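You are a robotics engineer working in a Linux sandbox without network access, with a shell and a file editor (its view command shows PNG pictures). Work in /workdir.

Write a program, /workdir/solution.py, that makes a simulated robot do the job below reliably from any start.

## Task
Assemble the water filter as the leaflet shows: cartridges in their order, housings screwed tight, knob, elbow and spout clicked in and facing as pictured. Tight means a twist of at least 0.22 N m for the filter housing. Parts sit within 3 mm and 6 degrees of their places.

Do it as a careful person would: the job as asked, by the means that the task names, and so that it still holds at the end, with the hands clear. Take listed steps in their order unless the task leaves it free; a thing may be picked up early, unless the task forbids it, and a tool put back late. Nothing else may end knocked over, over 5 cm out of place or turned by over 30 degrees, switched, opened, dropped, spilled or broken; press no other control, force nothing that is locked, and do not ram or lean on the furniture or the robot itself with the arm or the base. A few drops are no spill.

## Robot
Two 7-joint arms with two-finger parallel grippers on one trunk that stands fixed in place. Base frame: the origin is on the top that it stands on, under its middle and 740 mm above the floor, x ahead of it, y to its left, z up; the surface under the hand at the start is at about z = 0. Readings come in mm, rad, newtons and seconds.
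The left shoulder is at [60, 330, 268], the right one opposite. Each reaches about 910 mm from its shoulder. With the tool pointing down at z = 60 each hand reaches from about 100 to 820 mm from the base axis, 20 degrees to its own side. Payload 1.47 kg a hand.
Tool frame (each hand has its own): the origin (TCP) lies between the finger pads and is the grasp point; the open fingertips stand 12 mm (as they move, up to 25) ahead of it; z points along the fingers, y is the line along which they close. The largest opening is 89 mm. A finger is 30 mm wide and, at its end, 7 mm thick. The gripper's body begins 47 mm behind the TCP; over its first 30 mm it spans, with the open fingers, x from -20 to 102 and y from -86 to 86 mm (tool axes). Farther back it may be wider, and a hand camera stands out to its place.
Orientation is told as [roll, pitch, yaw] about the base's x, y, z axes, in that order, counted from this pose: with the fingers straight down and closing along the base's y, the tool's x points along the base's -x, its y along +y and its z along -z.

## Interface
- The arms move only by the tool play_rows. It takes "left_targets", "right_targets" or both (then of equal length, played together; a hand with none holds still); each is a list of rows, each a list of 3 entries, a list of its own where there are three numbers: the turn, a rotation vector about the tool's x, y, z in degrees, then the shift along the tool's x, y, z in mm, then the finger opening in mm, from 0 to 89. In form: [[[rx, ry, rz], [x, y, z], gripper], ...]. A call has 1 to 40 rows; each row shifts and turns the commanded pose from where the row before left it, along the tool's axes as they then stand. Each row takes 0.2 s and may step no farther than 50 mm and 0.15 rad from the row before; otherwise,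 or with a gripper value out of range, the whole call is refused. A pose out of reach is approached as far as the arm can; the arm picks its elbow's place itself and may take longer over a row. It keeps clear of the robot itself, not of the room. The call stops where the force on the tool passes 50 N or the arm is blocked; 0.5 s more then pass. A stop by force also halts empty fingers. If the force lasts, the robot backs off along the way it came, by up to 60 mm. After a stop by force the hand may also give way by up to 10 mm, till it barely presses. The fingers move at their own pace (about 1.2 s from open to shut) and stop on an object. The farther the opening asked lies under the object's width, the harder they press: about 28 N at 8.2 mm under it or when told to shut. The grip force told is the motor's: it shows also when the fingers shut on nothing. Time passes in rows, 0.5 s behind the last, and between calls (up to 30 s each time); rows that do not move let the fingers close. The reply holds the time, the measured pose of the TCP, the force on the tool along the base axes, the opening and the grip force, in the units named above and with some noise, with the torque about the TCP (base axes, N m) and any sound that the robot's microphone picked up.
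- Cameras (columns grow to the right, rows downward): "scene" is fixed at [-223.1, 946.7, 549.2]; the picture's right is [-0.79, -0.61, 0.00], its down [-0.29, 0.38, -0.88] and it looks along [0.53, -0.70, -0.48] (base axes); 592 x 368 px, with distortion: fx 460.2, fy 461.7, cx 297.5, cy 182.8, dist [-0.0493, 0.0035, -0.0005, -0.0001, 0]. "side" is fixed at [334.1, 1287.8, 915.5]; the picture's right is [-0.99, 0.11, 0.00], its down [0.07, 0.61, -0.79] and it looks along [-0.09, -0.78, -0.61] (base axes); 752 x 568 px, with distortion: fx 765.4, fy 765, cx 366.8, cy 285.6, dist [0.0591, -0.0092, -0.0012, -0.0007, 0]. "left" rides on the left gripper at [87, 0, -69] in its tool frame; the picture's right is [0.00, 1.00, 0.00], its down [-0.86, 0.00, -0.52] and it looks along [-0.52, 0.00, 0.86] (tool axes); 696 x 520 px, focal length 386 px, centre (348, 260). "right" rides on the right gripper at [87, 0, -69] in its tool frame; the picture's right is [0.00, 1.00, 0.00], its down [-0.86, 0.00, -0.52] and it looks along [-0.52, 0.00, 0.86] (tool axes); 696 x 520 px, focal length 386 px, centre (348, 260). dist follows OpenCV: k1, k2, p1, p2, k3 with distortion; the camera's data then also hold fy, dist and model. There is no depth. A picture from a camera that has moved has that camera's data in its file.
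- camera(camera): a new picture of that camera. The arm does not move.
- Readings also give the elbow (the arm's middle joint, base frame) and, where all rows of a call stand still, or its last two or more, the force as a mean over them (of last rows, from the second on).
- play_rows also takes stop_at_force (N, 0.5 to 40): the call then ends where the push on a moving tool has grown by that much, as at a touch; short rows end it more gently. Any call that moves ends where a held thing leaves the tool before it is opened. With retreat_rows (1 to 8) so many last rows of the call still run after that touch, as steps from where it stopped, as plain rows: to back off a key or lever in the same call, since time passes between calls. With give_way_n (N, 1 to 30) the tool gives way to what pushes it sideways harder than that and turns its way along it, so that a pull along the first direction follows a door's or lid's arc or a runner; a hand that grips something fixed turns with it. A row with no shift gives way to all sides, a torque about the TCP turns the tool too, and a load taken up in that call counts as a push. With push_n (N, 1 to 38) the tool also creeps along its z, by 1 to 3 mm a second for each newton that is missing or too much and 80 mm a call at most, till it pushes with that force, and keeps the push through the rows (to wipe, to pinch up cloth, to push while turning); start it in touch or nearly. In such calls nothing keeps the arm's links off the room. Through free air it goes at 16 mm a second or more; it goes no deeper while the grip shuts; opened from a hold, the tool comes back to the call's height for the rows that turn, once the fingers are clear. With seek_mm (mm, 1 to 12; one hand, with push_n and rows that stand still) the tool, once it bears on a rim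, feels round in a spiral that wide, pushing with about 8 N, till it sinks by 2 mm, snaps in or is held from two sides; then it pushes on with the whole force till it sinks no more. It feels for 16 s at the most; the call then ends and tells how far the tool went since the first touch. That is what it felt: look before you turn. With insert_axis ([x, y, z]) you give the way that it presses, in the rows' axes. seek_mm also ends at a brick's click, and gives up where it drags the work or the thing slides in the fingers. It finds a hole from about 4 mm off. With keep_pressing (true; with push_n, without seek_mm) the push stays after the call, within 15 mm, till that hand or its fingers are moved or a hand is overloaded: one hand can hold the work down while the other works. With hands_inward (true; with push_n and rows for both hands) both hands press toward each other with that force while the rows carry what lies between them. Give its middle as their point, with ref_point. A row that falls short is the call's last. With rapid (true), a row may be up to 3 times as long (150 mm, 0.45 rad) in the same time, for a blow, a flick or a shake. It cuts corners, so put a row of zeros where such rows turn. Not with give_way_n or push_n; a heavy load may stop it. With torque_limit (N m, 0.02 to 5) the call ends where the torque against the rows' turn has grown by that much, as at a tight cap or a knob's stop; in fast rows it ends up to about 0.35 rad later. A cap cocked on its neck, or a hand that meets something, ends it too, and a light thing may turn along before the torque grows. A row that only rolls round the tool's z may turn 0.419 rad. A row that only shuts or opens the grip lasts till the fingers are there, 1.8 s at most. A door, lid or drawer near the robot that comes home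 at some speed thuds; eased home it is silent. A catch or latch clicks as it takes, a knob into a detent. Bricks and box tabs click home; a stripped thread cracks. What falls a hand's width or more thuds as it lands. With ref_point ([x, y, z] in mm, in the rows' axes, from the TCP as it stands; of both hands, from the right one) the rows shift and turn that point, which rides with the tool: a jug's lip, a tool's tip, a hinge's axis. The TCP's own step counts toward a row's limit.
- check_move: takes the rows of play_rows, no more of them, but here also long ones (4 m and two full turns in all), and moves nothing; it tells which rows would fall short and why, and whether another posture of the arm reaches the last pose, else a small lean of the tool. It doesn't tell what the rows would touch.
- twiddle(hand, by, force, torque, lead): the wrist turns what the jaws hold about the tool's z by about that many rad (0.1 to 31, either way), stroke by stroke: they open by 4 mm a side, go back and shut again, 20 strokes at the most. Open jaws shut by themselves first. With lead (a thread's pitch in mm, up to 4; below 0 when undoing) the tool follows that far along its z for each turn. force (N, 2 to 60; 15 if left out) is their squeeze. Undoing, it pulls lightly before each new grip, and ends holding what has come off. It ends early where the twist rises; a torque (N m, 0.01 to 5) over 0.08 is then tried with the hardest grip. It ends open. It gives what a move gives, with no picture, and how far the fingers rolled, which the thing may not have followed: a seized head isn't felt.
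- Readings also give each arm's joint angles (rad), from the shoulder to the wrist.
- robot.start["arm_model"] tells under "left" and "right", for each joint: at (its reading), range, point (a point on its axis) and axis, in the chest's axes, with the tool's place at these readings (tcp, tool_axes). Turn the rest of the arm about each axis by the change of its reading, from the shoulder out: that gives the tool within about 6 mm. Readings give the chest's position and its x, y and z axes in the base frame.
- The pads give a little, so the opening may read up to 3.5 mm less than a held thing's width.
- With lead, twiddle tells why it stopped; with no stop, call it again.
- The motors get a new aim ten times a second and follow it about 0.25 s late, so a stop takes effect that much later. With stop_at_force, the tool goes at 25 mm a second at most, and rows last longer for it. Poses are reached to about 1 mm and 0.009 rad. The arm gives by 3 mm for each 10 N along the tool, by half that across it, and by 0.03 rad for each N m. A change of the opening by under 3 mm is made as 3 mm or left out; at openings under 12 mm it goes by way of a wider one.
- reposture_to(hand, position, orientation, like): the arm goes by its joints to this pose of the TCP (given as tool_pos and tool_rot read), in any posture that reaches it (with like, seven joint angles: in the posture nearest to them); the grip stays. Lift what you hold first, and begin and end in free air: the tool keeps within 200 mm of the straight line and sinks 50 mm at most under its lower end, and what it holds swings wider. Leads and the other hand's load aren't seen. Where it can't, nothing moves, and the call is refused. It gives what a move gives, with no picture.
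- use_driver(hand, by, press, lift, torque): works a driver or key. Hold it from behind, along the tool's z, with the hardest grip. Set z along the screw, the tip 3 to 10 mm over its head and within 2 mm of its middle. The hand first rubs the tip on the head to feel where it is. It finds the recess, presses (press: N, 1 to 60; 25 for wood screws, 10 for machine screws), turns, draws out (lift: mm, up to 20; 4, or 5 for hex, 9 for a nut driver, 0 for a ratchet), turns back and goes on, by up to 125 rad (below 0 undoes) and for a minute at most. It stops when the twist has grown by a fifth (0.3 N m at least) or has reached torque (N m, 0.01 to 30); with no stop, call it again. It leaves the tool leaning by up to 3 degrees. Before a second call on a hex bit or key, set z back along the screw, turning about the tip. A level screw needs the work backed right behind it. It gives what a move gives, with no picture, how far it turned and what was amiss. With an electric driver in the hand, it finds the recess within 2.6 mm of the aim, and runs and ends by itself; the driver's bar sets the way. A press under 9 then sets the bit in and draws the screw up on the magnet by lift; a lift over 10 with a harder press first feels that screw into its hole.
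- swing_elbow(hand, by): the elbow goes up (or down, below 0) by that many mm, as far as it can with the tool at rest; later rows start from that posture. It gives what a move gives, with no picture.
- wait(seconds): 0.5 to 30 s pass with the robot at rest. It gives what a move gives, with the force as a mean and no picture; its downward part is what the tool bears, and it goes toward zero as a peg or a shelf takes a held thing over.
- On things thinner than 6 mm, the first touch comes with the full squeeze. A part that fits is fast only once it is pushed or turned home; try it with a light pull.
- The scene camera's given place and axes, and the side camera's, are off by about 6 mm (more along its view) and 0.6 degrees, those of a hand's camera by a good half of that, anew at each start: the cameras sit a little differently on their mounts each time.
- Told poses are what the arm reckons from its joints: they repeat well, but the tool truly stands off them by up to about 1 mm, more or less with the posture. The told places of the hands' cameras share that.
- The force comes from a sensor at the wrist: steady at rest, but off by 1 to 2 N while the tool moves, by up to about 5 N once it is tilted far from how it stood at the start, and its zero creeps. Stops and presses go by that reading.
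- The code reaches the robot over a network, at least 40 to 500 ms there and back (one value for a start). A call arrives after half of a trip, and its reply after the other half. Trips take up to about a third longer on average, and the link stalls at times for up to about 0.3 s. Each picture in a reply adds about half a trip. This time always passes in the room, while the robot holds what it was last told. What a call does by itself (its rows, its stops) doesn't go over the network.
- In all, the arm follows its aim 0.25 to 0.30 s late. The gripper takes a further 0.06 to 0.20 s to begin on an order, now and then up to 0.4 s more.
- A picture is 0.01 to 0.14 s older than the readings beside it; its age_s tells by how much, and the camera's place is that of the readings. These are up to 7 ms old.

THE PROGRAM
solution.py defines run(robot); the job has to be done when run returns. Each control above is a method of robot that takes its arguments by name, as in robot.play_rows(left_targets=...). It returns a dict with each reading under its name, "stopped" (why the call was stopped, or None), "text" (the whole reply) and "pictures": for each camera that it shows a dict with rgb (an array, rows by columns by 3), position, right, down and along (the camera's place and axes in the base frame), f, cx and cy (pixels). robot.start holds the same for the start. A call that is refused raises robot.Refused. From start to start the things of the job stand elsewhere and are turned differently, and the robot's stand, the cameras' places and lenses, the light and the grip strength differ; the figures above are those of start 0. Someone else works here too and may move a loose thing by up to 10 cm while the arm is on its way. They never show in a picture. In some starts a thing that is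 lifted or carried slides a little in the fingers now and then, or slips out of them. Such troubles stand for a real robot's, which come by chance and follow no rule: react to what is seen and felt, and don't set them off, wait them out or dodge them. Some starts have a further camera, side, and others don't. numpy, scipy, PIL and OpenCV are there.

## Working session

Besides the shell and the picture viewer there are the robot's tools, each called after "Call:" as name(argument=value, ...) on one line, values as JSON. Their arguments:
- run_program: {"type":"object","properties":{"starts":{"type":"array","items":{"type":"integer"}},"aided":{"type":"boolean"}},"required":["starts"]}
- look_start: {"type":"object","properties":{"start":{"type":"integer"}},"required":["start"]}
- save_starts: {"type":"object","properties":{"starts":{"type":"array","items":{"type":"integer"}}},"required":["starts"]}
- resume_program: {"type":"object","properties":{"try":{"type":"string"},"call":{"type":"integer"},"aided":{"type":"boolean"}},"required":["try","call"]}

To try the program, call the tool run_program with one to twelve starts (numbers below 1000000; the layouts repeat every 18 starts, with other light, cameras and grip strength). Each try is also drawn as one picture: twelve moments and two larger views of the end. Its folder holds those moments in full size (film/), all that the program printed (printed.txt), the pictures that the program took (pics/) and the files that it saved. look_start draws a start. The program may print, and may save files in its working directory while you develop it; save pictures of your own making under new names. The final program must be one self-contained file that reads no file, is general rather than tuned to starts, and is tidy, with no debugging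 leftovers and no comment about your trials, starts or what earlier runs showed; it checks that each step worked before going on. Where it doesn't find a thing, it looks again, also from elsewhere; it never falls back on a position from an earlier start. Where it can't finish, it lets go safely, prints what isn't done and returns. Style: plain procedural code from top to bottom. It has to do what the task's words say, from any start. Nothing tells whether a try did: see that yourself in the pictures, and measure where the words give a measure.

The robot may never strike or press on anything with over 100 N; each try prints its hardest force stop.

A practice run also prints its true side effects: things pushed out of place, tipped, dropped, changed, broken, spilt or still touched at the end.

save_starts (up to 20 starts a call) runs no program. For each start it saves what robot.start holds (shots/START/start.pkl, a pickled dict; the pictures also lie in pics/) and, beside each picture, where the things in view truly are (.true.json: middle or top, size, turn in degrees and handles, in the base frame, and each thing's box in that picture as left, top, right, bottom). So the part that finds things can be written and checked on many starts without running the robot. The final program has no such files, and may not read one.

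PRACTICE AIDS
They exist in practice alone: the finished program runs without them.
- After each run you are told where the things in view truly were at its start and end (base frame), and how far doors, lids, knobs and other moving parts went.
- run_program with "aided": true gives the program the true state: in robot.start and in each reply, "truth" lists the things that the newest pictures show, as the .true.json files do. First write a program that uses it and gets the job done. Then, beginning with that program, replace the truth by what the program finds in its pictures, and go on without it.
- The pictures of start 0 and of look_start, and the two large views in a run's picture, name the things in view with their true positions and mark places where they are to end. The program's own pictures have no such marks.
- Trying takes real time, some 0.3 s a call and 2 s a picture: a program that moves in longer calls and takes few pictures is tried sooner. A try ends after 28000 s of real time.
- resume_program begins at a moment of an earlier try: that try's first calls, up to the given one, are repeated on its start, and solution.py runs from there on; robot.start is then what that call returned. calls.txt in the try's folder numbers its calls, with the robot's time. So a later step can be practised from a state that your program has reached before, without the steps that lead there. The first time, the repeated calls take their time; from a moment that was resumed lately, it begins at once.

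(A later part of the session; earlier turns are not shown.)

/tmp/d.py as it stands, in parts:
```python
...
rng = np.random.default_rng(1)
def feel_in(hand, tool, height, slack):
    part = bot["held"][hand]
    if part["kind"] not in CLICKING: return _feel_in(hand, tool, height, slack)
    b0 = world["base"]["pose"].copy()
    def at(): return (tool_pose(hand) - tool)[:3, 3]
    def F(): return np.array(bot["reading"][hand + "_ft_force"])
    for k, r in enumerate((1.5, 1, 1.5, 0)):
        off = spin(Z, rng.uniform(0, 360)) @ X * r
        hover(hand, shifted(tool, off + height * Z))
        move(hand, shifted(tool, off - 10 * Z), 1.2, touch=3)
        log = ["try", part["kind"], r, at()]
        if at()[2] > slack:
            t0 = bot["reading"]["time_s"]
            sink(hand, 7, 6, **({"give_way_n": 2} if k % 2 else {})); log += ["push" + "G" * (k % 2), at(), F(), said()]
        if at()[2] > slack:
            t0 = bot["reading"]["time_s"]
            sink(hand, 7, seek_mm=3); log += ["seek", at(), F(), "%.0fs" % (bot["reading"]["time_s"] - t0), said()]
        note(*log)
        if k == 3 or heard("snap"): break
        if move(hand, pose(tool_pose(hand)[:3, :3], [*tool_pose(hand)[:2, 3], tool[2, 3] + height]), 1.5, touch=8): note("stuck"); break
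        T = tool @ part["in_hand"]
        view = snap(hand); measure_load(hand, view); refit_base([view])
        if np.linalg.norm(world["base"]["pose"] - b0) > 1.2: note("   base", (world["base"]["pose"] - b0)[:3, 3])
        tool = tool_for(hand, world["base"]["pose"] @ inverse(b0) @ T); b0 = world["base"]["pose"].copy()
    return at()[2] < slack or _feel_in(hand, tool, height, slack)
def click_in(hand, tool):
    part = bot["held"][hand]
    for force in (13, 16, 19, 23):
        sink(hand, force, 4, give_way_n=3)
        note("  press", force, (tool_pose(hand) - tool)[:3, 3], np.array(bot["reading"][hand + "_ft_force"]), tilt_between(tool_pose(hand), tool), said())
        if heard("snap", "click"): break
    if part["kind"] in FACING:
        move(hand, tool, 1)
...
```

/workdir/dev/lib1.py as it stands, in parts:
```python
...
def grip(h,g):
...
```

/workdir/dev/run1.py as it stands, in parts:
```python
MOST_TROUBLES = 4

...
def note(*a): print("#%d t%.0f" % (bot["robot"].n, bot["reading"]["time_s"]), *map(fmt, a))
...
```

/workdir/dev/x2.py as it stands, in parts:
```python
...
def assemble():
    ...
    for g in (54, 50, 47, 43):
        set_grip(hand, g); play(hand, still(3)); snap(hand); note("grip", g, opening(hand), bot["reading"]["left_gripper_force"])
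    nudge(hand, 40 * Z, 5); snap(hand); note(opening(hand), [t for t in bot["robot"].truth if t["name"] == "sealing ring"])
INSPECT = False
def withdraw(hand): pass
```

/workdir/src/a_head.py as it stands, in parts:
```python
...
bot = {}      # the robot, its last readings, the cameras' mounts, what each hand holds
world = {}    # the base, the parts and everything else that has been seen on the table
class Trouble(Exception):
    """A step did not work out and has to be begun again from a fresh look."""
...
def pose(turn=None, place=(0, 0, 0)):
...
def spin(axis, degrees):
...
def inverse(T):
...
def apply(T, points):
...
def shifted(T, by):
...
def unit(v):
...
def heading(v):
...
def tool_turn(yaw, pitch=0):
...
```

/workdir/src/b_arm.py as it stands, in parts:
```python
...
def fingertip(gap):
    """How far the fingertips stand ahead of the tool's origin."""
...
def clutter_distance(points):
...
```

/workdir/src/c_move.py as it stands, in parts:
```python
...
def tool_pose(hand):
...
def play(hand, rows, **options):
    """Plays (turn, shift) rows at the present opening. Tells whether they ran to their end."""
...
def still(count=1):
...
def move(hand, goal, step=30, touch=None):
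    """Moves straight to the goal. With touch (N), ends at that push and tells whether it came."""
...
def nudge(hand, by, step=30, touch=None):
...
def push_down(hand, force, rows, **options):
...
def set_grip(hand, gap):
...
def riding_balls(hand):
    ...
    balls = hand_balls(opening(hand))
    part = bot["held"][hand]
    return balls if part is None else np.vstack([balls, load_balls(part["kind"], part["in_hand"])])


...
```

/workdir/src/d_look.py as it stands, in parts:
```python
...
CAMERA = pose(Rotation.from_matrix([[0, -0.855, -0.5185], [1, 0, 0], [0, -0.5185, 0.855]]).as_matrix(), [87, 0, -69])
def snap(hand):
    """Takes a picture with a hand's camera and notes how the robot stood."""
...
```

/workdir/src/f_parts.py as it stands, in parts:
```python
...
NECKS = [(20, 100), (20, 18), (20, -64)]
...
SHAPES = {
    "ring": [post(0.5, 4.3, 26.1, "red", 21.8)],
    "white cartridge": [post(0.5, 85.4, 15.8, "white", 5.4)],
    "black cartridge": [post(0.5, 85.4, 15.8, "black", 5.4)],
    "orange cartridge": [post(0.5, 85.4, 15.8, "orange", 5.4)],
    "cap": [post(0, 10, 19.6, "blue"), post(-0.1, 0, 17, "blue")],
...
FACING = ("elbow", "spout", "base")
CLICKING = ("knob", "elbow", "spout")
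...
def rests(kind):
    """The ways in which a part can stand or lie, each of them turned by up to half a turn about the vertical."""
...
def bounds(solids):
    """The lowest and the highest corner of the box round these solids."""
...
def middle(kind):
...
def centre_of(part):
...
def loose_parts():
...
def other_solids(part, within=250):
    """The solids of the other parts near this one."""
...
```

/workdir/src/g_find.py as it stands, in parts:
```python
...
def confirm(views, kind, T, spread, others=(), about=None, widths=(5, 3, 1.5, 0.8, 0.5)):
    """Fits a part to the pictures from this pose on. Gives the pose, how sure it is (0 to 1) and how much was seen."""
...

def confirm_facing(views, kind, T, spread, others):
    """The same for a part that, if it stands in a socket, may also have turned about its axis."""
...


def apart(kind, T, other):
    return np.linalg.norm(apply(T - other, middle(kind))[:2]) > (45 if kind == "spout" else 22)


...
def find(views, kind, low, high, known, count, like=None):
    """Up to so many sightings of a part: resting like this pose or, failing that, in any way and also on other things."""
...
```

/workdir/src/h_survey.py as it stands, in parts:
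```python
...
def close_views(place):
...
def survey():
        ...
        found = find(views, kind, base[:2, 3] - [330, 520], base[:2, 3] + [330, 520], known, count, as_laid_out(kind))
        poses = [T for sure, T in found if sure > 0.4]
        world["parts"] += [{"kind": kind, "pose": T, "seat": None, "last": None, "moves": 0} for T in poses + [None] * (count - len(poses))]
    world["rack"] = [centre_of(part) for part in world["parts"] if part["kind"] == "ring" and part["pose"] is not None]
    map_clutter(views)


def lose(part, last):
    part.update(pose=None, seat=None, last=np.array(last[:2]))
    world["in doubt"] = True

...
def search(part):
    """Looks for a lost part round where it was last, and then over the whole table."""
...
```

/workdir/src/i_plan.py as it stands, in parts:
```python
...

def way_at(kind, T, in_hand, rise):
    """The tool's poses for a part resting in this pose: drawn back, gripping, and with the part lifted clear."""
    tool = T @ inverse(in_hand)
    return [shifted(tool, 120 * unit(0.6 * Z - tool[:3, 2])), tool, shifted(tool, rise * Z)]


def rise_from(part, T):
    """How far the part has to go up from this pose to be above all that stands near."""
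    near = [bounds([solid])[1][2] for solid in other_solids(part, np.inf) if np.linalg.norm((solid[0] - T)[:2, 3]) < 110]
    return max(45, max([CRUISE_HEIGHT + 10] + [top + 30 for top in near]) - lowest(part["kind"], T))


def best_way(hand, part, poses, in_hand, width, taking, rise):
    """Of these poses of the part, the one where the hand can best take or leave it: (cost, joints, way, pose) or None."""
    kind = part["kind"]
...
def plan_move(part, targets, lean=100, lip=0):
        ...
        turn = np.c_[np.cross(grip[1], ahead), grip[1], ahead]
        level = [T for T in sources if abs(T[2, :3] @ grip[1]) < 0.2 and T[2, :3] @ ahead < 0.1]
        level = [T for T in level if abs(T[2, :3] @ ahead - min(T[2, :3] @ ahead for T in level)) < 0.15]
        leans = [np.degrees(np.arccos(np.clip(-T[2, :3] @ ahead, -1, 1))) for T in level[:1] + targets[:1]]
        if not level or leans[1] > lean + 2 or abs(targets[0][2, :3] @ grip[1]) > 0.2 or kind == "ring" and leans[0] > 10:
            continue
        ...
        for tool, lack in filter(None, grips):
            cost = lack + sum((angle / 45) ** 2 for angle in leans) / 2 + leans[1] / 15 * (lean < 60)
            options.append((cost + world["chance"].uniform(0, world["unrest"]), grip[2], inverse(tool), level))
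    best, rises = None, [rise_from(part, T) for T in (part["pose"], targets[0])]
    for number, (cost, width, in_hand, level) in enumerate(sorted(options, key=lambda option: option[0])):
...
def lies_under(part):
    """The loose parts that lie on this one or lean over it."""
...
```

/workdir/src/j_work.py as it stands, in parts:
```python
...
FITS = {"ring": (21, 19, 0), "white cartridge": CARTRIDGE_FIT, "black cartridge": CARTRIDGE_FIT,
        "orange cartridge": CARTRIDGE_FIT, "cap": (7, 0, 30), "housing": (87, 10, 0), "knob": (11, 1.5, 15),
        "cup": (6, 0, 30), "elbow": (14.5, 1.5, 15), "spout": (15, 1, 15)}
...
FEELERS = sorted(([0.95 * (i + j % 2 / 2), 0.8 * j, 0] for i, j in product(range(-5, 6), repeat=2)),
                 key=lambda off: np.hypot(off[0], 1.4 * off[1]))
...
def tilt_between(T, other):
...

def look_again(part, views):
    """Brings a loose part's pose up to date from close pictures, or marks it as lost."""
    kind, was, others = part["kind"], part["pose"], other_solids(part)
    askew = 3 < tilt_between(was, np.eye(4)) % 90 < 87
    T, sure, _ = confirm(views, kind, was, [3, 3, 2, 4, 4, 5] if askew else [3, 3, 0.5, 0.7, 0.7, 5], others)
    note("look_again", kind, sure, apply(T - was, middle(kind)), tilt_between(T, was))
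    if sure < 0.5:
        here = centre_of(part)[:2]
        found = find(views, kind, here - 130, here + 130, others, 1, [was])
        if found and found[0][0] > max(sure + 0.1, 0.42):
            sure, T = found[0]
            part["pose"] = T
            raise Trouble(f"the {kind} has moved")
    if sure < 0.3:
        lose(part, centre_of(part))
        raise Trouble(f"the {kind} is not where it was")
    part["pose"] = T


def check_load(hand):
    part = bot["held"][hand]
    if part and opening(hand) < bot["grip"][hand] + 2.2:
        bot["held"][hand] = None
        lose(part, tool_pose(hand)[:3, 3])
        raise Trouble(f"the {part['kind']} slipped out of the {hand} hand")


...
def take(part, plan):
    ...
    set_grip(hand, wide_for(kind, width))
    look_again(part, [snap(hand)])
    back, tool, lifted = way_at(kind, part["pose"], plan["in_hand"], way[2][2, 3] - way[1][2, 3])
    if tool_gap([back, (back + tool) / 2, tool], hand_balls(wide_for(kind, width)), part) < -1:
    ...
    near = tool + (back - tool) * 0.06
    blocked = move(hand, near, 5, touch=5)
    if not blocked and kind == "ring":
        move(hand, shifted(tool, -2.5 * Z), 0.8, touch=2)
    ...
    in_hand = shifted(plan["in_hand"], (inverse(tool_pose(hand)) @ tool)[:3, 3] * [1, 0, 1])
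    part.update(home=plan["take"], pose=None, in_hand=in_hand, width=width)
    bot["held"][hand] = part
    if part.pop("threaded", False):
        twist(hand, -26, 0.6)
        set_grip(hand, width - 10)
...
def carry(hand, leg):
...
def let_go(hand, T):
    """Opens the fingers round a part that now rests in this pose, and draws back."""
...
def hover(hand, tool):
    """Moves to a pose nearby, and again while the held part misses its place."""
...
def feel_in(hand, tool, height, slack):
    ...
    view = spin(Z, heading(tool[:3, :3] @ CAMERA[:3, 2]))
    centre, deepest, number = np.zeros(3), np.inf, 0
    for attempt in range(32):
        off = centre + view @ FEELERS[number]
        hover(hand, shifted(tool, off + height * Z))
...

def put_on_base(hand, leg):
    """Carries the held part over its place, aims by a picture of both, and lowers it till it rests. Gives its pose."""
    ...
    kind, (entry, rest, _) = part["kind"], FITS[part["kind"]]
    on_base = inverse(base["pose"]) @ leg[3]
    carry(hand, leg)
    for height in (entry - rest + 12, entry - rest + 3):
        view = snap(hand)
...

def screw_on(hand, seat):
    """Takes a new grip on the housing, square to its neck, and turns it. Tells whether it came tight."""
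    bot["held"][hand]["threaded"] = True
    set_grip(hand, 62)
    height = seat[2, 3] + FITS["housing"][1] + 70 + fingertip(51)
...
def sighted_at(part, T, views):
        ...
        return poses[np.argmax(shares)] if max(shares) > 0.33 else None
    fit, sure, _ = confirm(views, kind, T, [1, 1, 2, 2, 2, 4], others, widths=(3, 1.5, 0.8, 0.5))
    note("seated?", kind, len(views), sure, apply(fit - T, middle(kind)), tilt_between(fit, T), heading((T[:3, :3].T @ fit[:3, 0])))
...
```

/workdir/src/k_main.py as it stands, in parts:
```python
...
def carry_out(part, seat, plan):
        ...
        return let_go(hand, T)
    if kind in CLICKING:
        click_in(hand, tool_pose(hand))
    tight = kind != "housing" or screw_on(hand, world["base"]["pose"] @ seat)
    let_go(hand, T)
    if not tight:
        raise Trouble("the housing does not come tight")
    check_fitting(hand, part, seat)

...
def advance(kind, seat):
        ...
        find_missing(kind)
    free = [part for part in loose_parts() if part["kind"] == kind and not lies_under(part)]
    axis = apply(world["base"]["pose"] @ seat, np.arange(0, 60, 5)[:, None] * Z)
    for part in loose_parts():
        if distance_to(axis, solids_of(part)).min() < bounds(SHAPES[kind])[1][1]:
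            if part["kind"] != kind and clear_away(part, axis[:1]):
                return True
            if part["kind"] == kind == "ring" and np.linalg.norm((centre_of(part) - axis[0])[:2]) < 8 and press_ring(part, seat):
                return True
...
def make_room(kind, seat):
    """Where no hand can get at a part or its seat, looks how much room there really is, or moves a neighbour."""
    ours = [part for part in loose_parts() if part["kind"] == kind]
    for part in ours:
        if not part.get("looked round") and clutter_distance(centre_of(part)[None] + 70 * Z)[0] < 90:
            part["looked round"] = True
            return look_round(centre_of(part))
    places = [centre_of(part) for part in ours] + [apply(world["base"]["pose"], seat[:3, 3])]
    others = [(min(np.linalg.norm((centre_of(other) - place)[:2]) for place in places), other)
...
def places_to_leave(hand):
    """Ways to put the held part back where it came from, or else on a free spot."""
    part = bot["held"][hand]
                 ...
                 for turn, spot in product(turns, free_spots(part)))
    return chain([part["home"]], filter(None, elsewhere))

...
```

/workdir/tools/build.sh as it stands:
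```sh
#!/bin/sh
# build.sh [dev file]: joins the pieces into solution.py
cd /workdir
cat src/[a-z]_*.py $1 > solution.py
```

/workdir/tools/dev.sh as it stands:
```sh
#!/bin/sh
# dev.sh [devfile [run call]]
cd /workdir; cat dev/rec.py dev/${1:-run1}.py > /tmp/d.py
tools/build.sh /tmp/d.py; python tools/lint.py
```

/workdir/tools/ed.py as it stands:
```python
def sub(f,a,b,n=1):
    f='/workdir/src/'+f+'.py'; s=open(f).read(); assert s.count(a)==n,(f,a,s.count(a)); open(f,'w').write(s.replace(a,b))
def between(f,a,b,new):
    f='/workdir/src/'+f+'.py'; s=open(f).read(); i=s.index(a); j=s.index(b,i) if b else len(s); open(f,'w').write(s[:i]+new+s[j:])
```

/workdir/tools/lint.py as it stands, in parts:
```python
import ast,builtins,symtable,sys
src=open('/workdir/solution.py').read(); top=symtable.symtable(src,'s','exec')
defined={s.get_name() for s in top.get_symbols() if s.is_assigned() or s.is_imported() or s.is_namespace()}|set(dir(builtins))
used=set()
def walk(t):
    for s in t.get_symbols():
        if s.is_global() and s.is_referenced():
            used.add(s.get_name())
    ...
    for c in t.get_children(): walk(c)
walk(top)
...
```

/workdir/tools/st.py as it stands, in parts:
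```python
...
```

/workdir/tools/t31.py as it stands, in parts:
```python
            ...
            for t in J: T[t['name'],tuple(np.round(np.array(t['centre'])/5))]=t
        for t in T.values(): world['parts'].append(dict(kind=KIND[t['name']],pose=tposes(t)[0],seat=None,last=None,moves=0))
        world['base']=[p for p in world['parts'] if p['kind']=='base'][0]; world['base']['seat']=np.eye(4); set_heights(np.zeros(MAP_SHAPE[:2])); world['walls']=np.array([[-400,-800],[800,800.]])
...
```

```bash
cd /workdir; cp -r src /tmp/src_before_ctx; cat > /tmp/e1.py <<'EOF'
exec(open('/workdir/tools/ed.py').read())
# --- feel_in, click_in
between('j_work','def feel_in(','def put_on_base(','''def feel_in(hand, tool, height, slack):
    """Lowers the held part from this height over the pose till it rests. At a rim it feels round, and on where it sinks."""
    kind = bot["held"][hand]["kind"]
    view = spin(Z, heading(tool[:3, :3] @ CAMERA[:3, 2]))
    centre, deepest, number = np.zeros(3), np.inf, 0

    def left():
        return tool_pose(hand)[2, 3] - tool[2, 3]

    for attempt in range(32):
        off = centre + view @ FEELERS[number]
        hover(hand, shifted(tool, off + height * Z))
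        move(hand, shifted(tool, off - 10 * Z), 1.2, touch=3)
        note("  felt", attempt, off, (tool_pose(hand) - tool)[:3, 3])
        if kind in CLICKING and left() > slack:
            push_down(hand, 7, 12, give_way_n=2)
            note("  pushed", (tool_pose(hand) - tool)[:3, 3], bot["clicked"])
            if kind != "spout" and attempt == 0 and left() > FITS[kind][0] - FITS[kind][1] - 4:
                push_down(hand, 7, 4, seek_mm=3)
                note("  sought", (tool_pose(hand) - tool)[:3, 3], bot["clicked"])
        check_load(hand)
        if left() < slack or kind in CLICKING and bot["clicked"]:
            return np.linalg.norm((tool_pose(hand) - tool)[:2, 3]) < 7
        if left() < deepest - 0.6:
            centre, deepest, number = (tool_pose(hand) - tool)[:3, 3] * [1, 1, 0], left(), 0
        if np.linalg.norm(centre) > 6:
            break
        height, number = left() + 3, number + 1
    return False


''')
between('j_work','def click_in(','def screw_on(','''def click_in(hand):
    """Presses the held part straight down, harder and harder. Tells whether it clicked or holds against a light pull."""
    start = tool_pose(hand)
    for force in (14, 17, 20, 24):
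        if not bot["clicked"] and tool_pose(hand)[2, 3] > start[2, 3] - 5:
            push_down(hand, force, 4, give_way_n=3)
            note("  press", force, (tool_pose(hand) - start)[:3, 3], np.array(bot["reading"][hand + "_ft_force"]), bot["clicked"])
    if bot["clicked"]:
        return True
    pressed = tool_pose(hand)
    if nudge(hand, 10 * Z, 1, touch=max(0, bot["reading"][hand + "_ft_force"][2]) + 4):
        nudge(hand, -Z, 1)
        return True
    move(hand, pressed, 1, touch=4)
    return False


def press_on_top(hand, part):
    """Presses a part that has just been let go with the shut fingertips. Tells whether it clicked."""
    turn, top = tool_pose(hand)[:3, :3], apply(part["pose"], bounds(SHAPES[part["kind"]])[1][2] * Z)
    tool = pose(turn, top - fingertip(0) * turn[:, 2])
    set_grip(hand, 0)
    move(hand, pose(turn, [*tool[:2, 3], tool_pose(hand)[2, 3]]))
    move(hand, shifted(tool, 12 * Z), 5, touch=4)
    move(hand, shifted(tool, -5 * Z), 1.2, touch=4)
    push_down(hand, 28, 10)
    note("  on top", (tool_pose(hand) - tool)[:3, 3], np.array(bot["reading"][hand + "_ft_force"]), bot["clicked"])
    nudge(hand, 100 * Z, 10)
    return bot["clicked"]


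''')
sub('j_work','''    on_base = inverse(base["pose"]) @ leg[3]
    carry(hand, leg)
''','''    on_base = inverse(base["pose"]) @ leg[3]
    carry(hand, leg)
''')
sub('j_work','''    part = bot["held"][hand]
    if part and opening''','''    part = bot["held"][hand]
    if part and opening''')
sub('j_work','''    centre, deepest, number = np.zeros(3), np.inf, 0

    def left''','''    centre, deepest, number, bot["clicked"] = np.zeros(3), np.inf, 0, False

    def left''')
sub('k_main','''    if kind in CLICKING:
        click_in(hand, tool_pose(hand))
    tight = kind != "housing" or screw_on(hand, world["base"]["pose"] @ seat)
    let_go(hand, T)
    if not tight:
        raise Trouble("the housing does not come tight")
''','''    fast = click_in(hand) if kind in CLICKING else kind != "housing" or screw_on(hand, world["base"]["pose"] @ seat)
    let_go(hand, T)
    if not fast and not (kind in ("knob", "elbow") and press_on_top(hand, part)):
        raise Trouble(f"the {kind} does not come fast")
''')
# --- threaded
sub('j_work','''    bot["held"][hand]["threaded"] = True
''','')
sub('j_work','''    part.update(home=plan["take"], pose=None, in_hand=in_hand, width=width)
    bot["held"][hand] = part
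    if part.pop("threaded", False):
''','''    on_base = inverse(world["base"]["pose"]) @ part["pose"]
    part.update(home=plan["take"], pose=None, in_hand=in_hand, width=width, missed=[], checked=False)
    bot["held"][hand] = part
    if kind == "housing" and on_base[2, 2] > 0.95 and np.linalg.norm(on_base[:2, 3] - NECKS, axis=1).min() < 8:
''')
# --- blocked, missed
sub('j_work','''    blocked = move(hand, near, 5, touch=5)
''','''    part["missed"].append(plan["in_hand"])
    part["doubtful"] = True
    blocked = move(hand, near, 5, touch=5) and move(hand, near, 2, touch=5)
''')
sub('j_work','width=width, missed=[], checked=False)','width=width, missed=[], doubtful=False, checked=False)')
sub('h_survey','''        poses = [T for sure, T in found if sure > 0.4]
        world["parts"] += [{"kind": kind, "pose": T, "seat": None, "last": None, "moves": 0} for T in poses + [None] * (count - len(poses))]
''','''        for sure, T in found + [(0, None)] * (count - len(found)):
            world["parts"].append({"kind": kind, "pose": T if sure > 0.4 else None, "seat": None, "last": None, "moves": 0,
                                   "missed": [], "doubtful": sure < 0.5, "checked": False})
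            note("found", kind, sure, None if T is None else apply(T, middle(kind)))
''')
sub('h_survey','''    part.update(pose=None, seat=None, last=np.array(last[:2]))''','''    part.update(pose=None, seat=None, last=np.array(last[:2]), checked=False)''')
sub('h_survey','''        part["pose"] = T
        if not mapped:''','''        part.update(pose=T, doubtful=sure < 0.55)
        if not mapped:''')
sub('i_plan','''            cost = lack + sum((angle / 45) ** 2 for angle in leans) / 2 + leans[1] / 15 * (lean < 60)
''','''            cost = lack + sum((angle / 45) ** 2 for angle in leans) / 2 + leans[1] / 15 * (lean < 60)
            cost += 2 * sum(abs(missed[:3, :3] - turn.T).max() < 0.3 for missed in part["missed"])
''')
sub('k_main','''    free = [part for part in loose_parts() if part["kind"] == kind and not lies_under(part)]
''','''    for part in loose_parts():
        if part["kind"] == kind and part["doubtful"]:
            look_closely(part)
    free = [part for part in loose_parts() if part["kind"] == kind and not lies_under(part)]
''')
sub('k_main','''        if not part.get("looked round") and clutter_distance(centre_of(part)[None] + 70 * Z)[0] < 90:
            part["looked round"] = True
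            return look_round(centre_of(part))
''','''        if not part["checked"]:
            part["checked"] = True
            if clutter_distance(centre_of(part)[None] + 70 * Z)[0] < 90:
                look_round(centre_of(part))
            return look_closely(part)
''')
sub('k_main','looks how much room there really is, or moves a neighbour','looks more closely at it and the room round it, or moves a neighbour')
between('j_work','def look_again(','def check_load(','''def look_again(part, views):
    """Brings a loose part's pose up to date from close pictures, or marks it as lost. Tells whether it is much as it was."""
    kind, was, others = part["kind"], part["pose"], other_solids(part)
    askew = len(views) > 1 or 3 < tilt_between(was, np.eye(4)) % 90 < 87
    T, sure, _ = confirm_facing(views, kind, was, [3, 3, 2, 4, 4, 5] if askew else [3, 3, 0.5, 0.7, 0.7, 5], others)
    note("look_again", kind, len(views), sure, apply(T - was, middle(kind)), tilt_between(T, was))
    if sure < 0.5:
        here = centre_of(part)[:2]
        found = find(views, kind, here - 130, here + 130, others, 1, [was])
        if found and found[0][0] > max(sure + 0.1, 0.42):
            part["pose"] = found[0][1]
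            return False
    if sure < (0.3 if len(views) == 1 else 0.36):
        lose(part, centre_of(part))
        raise Trouble(f"the {kind} is not where it was")
    part["pose"] = T
    return kind not in FACING or T[:3, 0] @ was[:3, 0] > 0.97


def look_closely(part):
    views, part["doubtful"] = close_views(centre_of(part)), False
    if views:
        look_again(part, views)


''')
sub('j_work','''    look_again(part, [snap(hand)])
    back, tool''','''    if not look_again(part, [snap(hand)]):
        raise Trouble(f"the {kind} has moved")
    back, tool''')
sub('j_work','''        look_again(part, [snap(hand)])
        inside''','''        if not look_again(part, [snap(hand)]):
            raise Trouble("the ring has moved")
        inside''')
between('g_find','def confirm_facing(','def apart(','''def confirm_facing(views, kind, T, spread, others, **options):
    """The same for a part that, if it stands in a socket, may also have turned about its axis."""
    fit = confirm(views, kind, T, spread, others, **options)
    if kind in FACING and T[2, 2] > 0.9 and fit[1] < 0.6:
        turned = max((confirm(views, kind, T @ pose(spin(Z, yaw)), spread, others, **options) for yaw in range(8, 360, 8)),
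                     key=lambda option: (option[1] - 0.25) * np.sqrt(min(option[2], fit[2] + 10)))
        return turned if turned[1] > fit[1] + 0.15 else fit
    return fit


''')
sub('j_work','''    fit, sure, _ = confirm(views, kind, T, [1, 1, 2, 2, 2, 4], others''','''    fit, sure, _ = confirm_facing(views, kind, T, [1, 1, 2, 2, 2, 4], others''')
# --- rings
between('i_plan','def way_at(','def rise_from(','''def way_at(kind, T, in_hand, rise):
    """The tool's poses for a part resting in this pose: drawn back, gripping, and with the part lifted clear.

    The hand stands upright over a ring, also if that leans. Near the foot of an arm, it rises outward.
    """
    tool = T @ inverse(in_hand)
    if kind == "ring":
        tool = pose(tool_turn(heading(-tool[:3, 0])), apply(tool, 23 * Z) + 23 * Z)
    from_foot = min(((tool[:3, 3] - shoulder) * [1, 1, 0] for shoulder in bot["shoulder"].values()), key=np.linalg.norm)
    outward = np.clip(140 - np.linalg.norm(from_foot), 0, 25) * unit(from_foot)
    return [shifted(tool, 120 * unit(0.6 * Z - tool[:3, 2])), tool, shifted(tool, rise * Z + outward)]


''')
sub('i_plan','''        level = [T for T in sources if abs(T[2, :3] @ grip[1]) < 0.2 and''','''        level = [T for T in sources if abs(T[2, :3] @ (X if kind == "ring" else grip[1])) < 0.2 and''')
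sub('i_plan','''kind == "ring" and leans[0] > 10:''','''kind == "ring" and (angle or leans[0] > 35):''')
sub('k_main','''    return chain([part["home"]], filter(None, elsewhere))''','''    _, _, way, was = part["home"]
    askew = kind == "ring" and max(tilt_between(was, np.eye(4)), tilt_between(way[1] @ part["in_hand"], was)) > 8
    return chain([] if askew else [part["home"]], filter(None, elsewhere), [part["home"]])''')
sub('k_main','''    """Ways to put the held part back where it came from, or else on a free spot."""''','''    """Ways to put the held part back where it came from, or else on a free spot. A ring that leans is laid flat."""''')
EOF
python /tmp/e1.py && sed -i 's/^    for p in world\["parts"\]: note("found".*$//' dev/run1.py && tools/dev.sh; grep -n "def loadstate" -A14 tools/st.py
```

```text
unused: ['time']
3:def loadstate(f):
4-    S=pickle.load(open(f,'rb')); fresh(); world.update(S['world']); bot.update(S['bot'])
5-    for p in world['parts']:
6-        for step in STEPS:
7-            for k,seat in step:
8-                if p['seat'] is not None and k==p['kind'] and np.allclose(p['seat'],seat): p['seat']=seat
9-    world.setdefault('rack',[])
```

```bash
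cd /workdir; cat > /tmp/e2.py <<'EOF'
exec(open('/workdir/tools/ed.py').read())
sub('j_work','askew = len(views) > 1 or 3 <','askew = 3 <')
between('j_work','''    pressed = tool_pose(hand)
''','def press_on_top(','''    play(hand, still(3))
    nudge(hand, 0.3 * max(0, bot["reading"][hand + "_ft_force"][2]) * Z, 1)
    resting = tool_pose(hand)
    fast = nudge(hand, 5 * Z, 1, touch=4)
    note("  pull", fast)
    move(hand, resting, 1)
    return fast


''')
EOF
python /tmp/e2.py; python - <<'EOF'
import glob,re,collections,numpy as np
D=collections.defaultdict(list)
for f in glob.glob('/workdir/runs/03[3-5]*/printed.txt'):
    for l in open(f):
        m=re.search(r'(look_again|seated\?) ([a-z ]+) (\d )?(\d\.\d\d)',l)
        if m: D[m[1],m[2],m[3]].append(float(m[4]))
for k,v in sorted(D.items(),key=str): print(k,len(v),np.round(np.percentile(v,[0,10,50,100]),2))
EOF
sed -i 's/^    world.setdefault(.rack.,\[\])$/&\n    for p in world["parts"]: p.setdefault("missed",[]); p.setdefault("doubtful",False); p.setdefault("checked",False)/' tools/st.py; sed -i 's/moves=0)/moves=0,missed=[],doubtful=False,checked=False)/g; s/^def look_round(p).*/&\ndef look_closely(p): pass/' tools/t31.py; tools/dev.sh; timeout 500 python tools/t31.py 16 5
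```

```text
('look_again', 'black cartridge', None) 11 [0.96 0.96 0.98 1.  ]
('look_again', 'cap', None) 30 [0.   0.78 0.93 0.98]
('look_again', 'cup', None) 12 [0.6  0.8  0.9  0.94]
('look_again', 'elbow', None) 36 [0.27 0.49 0.78 0.84]
('look_again', 'housing', None) 69 [0.   0.56 0.65 0.81]
('look_again', 'knob', None) 15 [0.63 0.64 0.83 0.96]
('look_again', 'orange cartridge', None) 11 [0.9  0.92 0.94 1.  ]
('look_again', 'ring', None) 40 [0.04 0.92 0.96 0.99]
('look_again', 'spout', None) 22 [0.47 0.55 0.66 0.88]
('look_again', 'white cartridge', None) 9 [0.64 0.65 0.94 1.  ]
('seated?', 'black cartridge', '1 ') 10 [0.82 0.86 0.9  0.94]
('seated?', 'cap', '1 ') 27 [0.77 0.83 0.93 0.99]
('seated?', 'cap', '4 ') 2 [0.7  0.72 0.8  0.91]
('seated?', 'cup', '1 ') 12 [0.72 0.81 0.9  0.96]
('seated?', 'cup', '4 ') 10 [0.68 0.75 0.82 0.88]
('seated?', 'elbow', '1 ') 11 [0.51 0.56 0.72 0.84]
('seated?', 'elbow', '4 ') 10 [0.55 0.58 0.74 0.81]
('seated?', 'housing', '1 ') 25 [0.51 0.58 0.62 0.73]
('seated?', 'housing', '4 ') 24 [0.04 0.58 0.71 0.75]
('seated?', 'knob', '1 ') 12 [0.43 0.47 0.61 0.81]
('seated?', 'knob', '4 ') 10 [0.41 0.46 0.52 0.66]
('seated?', 'orange cartridge', '1 ') 10 [0.78 0.79 0.89 0.94]
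('seated?', 'orange cartridge', '4 ') 1 [0.74 0.74 0.74 0.74]
('seated?', 'spout', '1 ') 9 [0.62 0.64 0.73 0.89]
('seated?', 'spout', '4 ') 9 [0.57 0.59 0.66 0.79]
('seated?', 'white cartridge', '1 ') 9 [0.72 0.74 0.84 0.93]
unused: ['time']
16 truth 59s LEFT [] ring l 0>0 c8 | housi*T r 30>60 c8 | housi*T r 0>90 c8 | elbow*T r 30>30 c24 | elbow*S l 15>75 c12
5 state 21s LEFT [] housi*T l 30>60 c8 | knob l 15>15 c15 | elbow*S l 0>90 c22 | elbow l 0>0 c10
```

```bash
cd /workdir; sed -i 's/^MOST_TROUBLES = 4/MOST_TROUBLES = 6/' dev/run1.py; tools/dev.sh
```

```text
unused: ['time']
```

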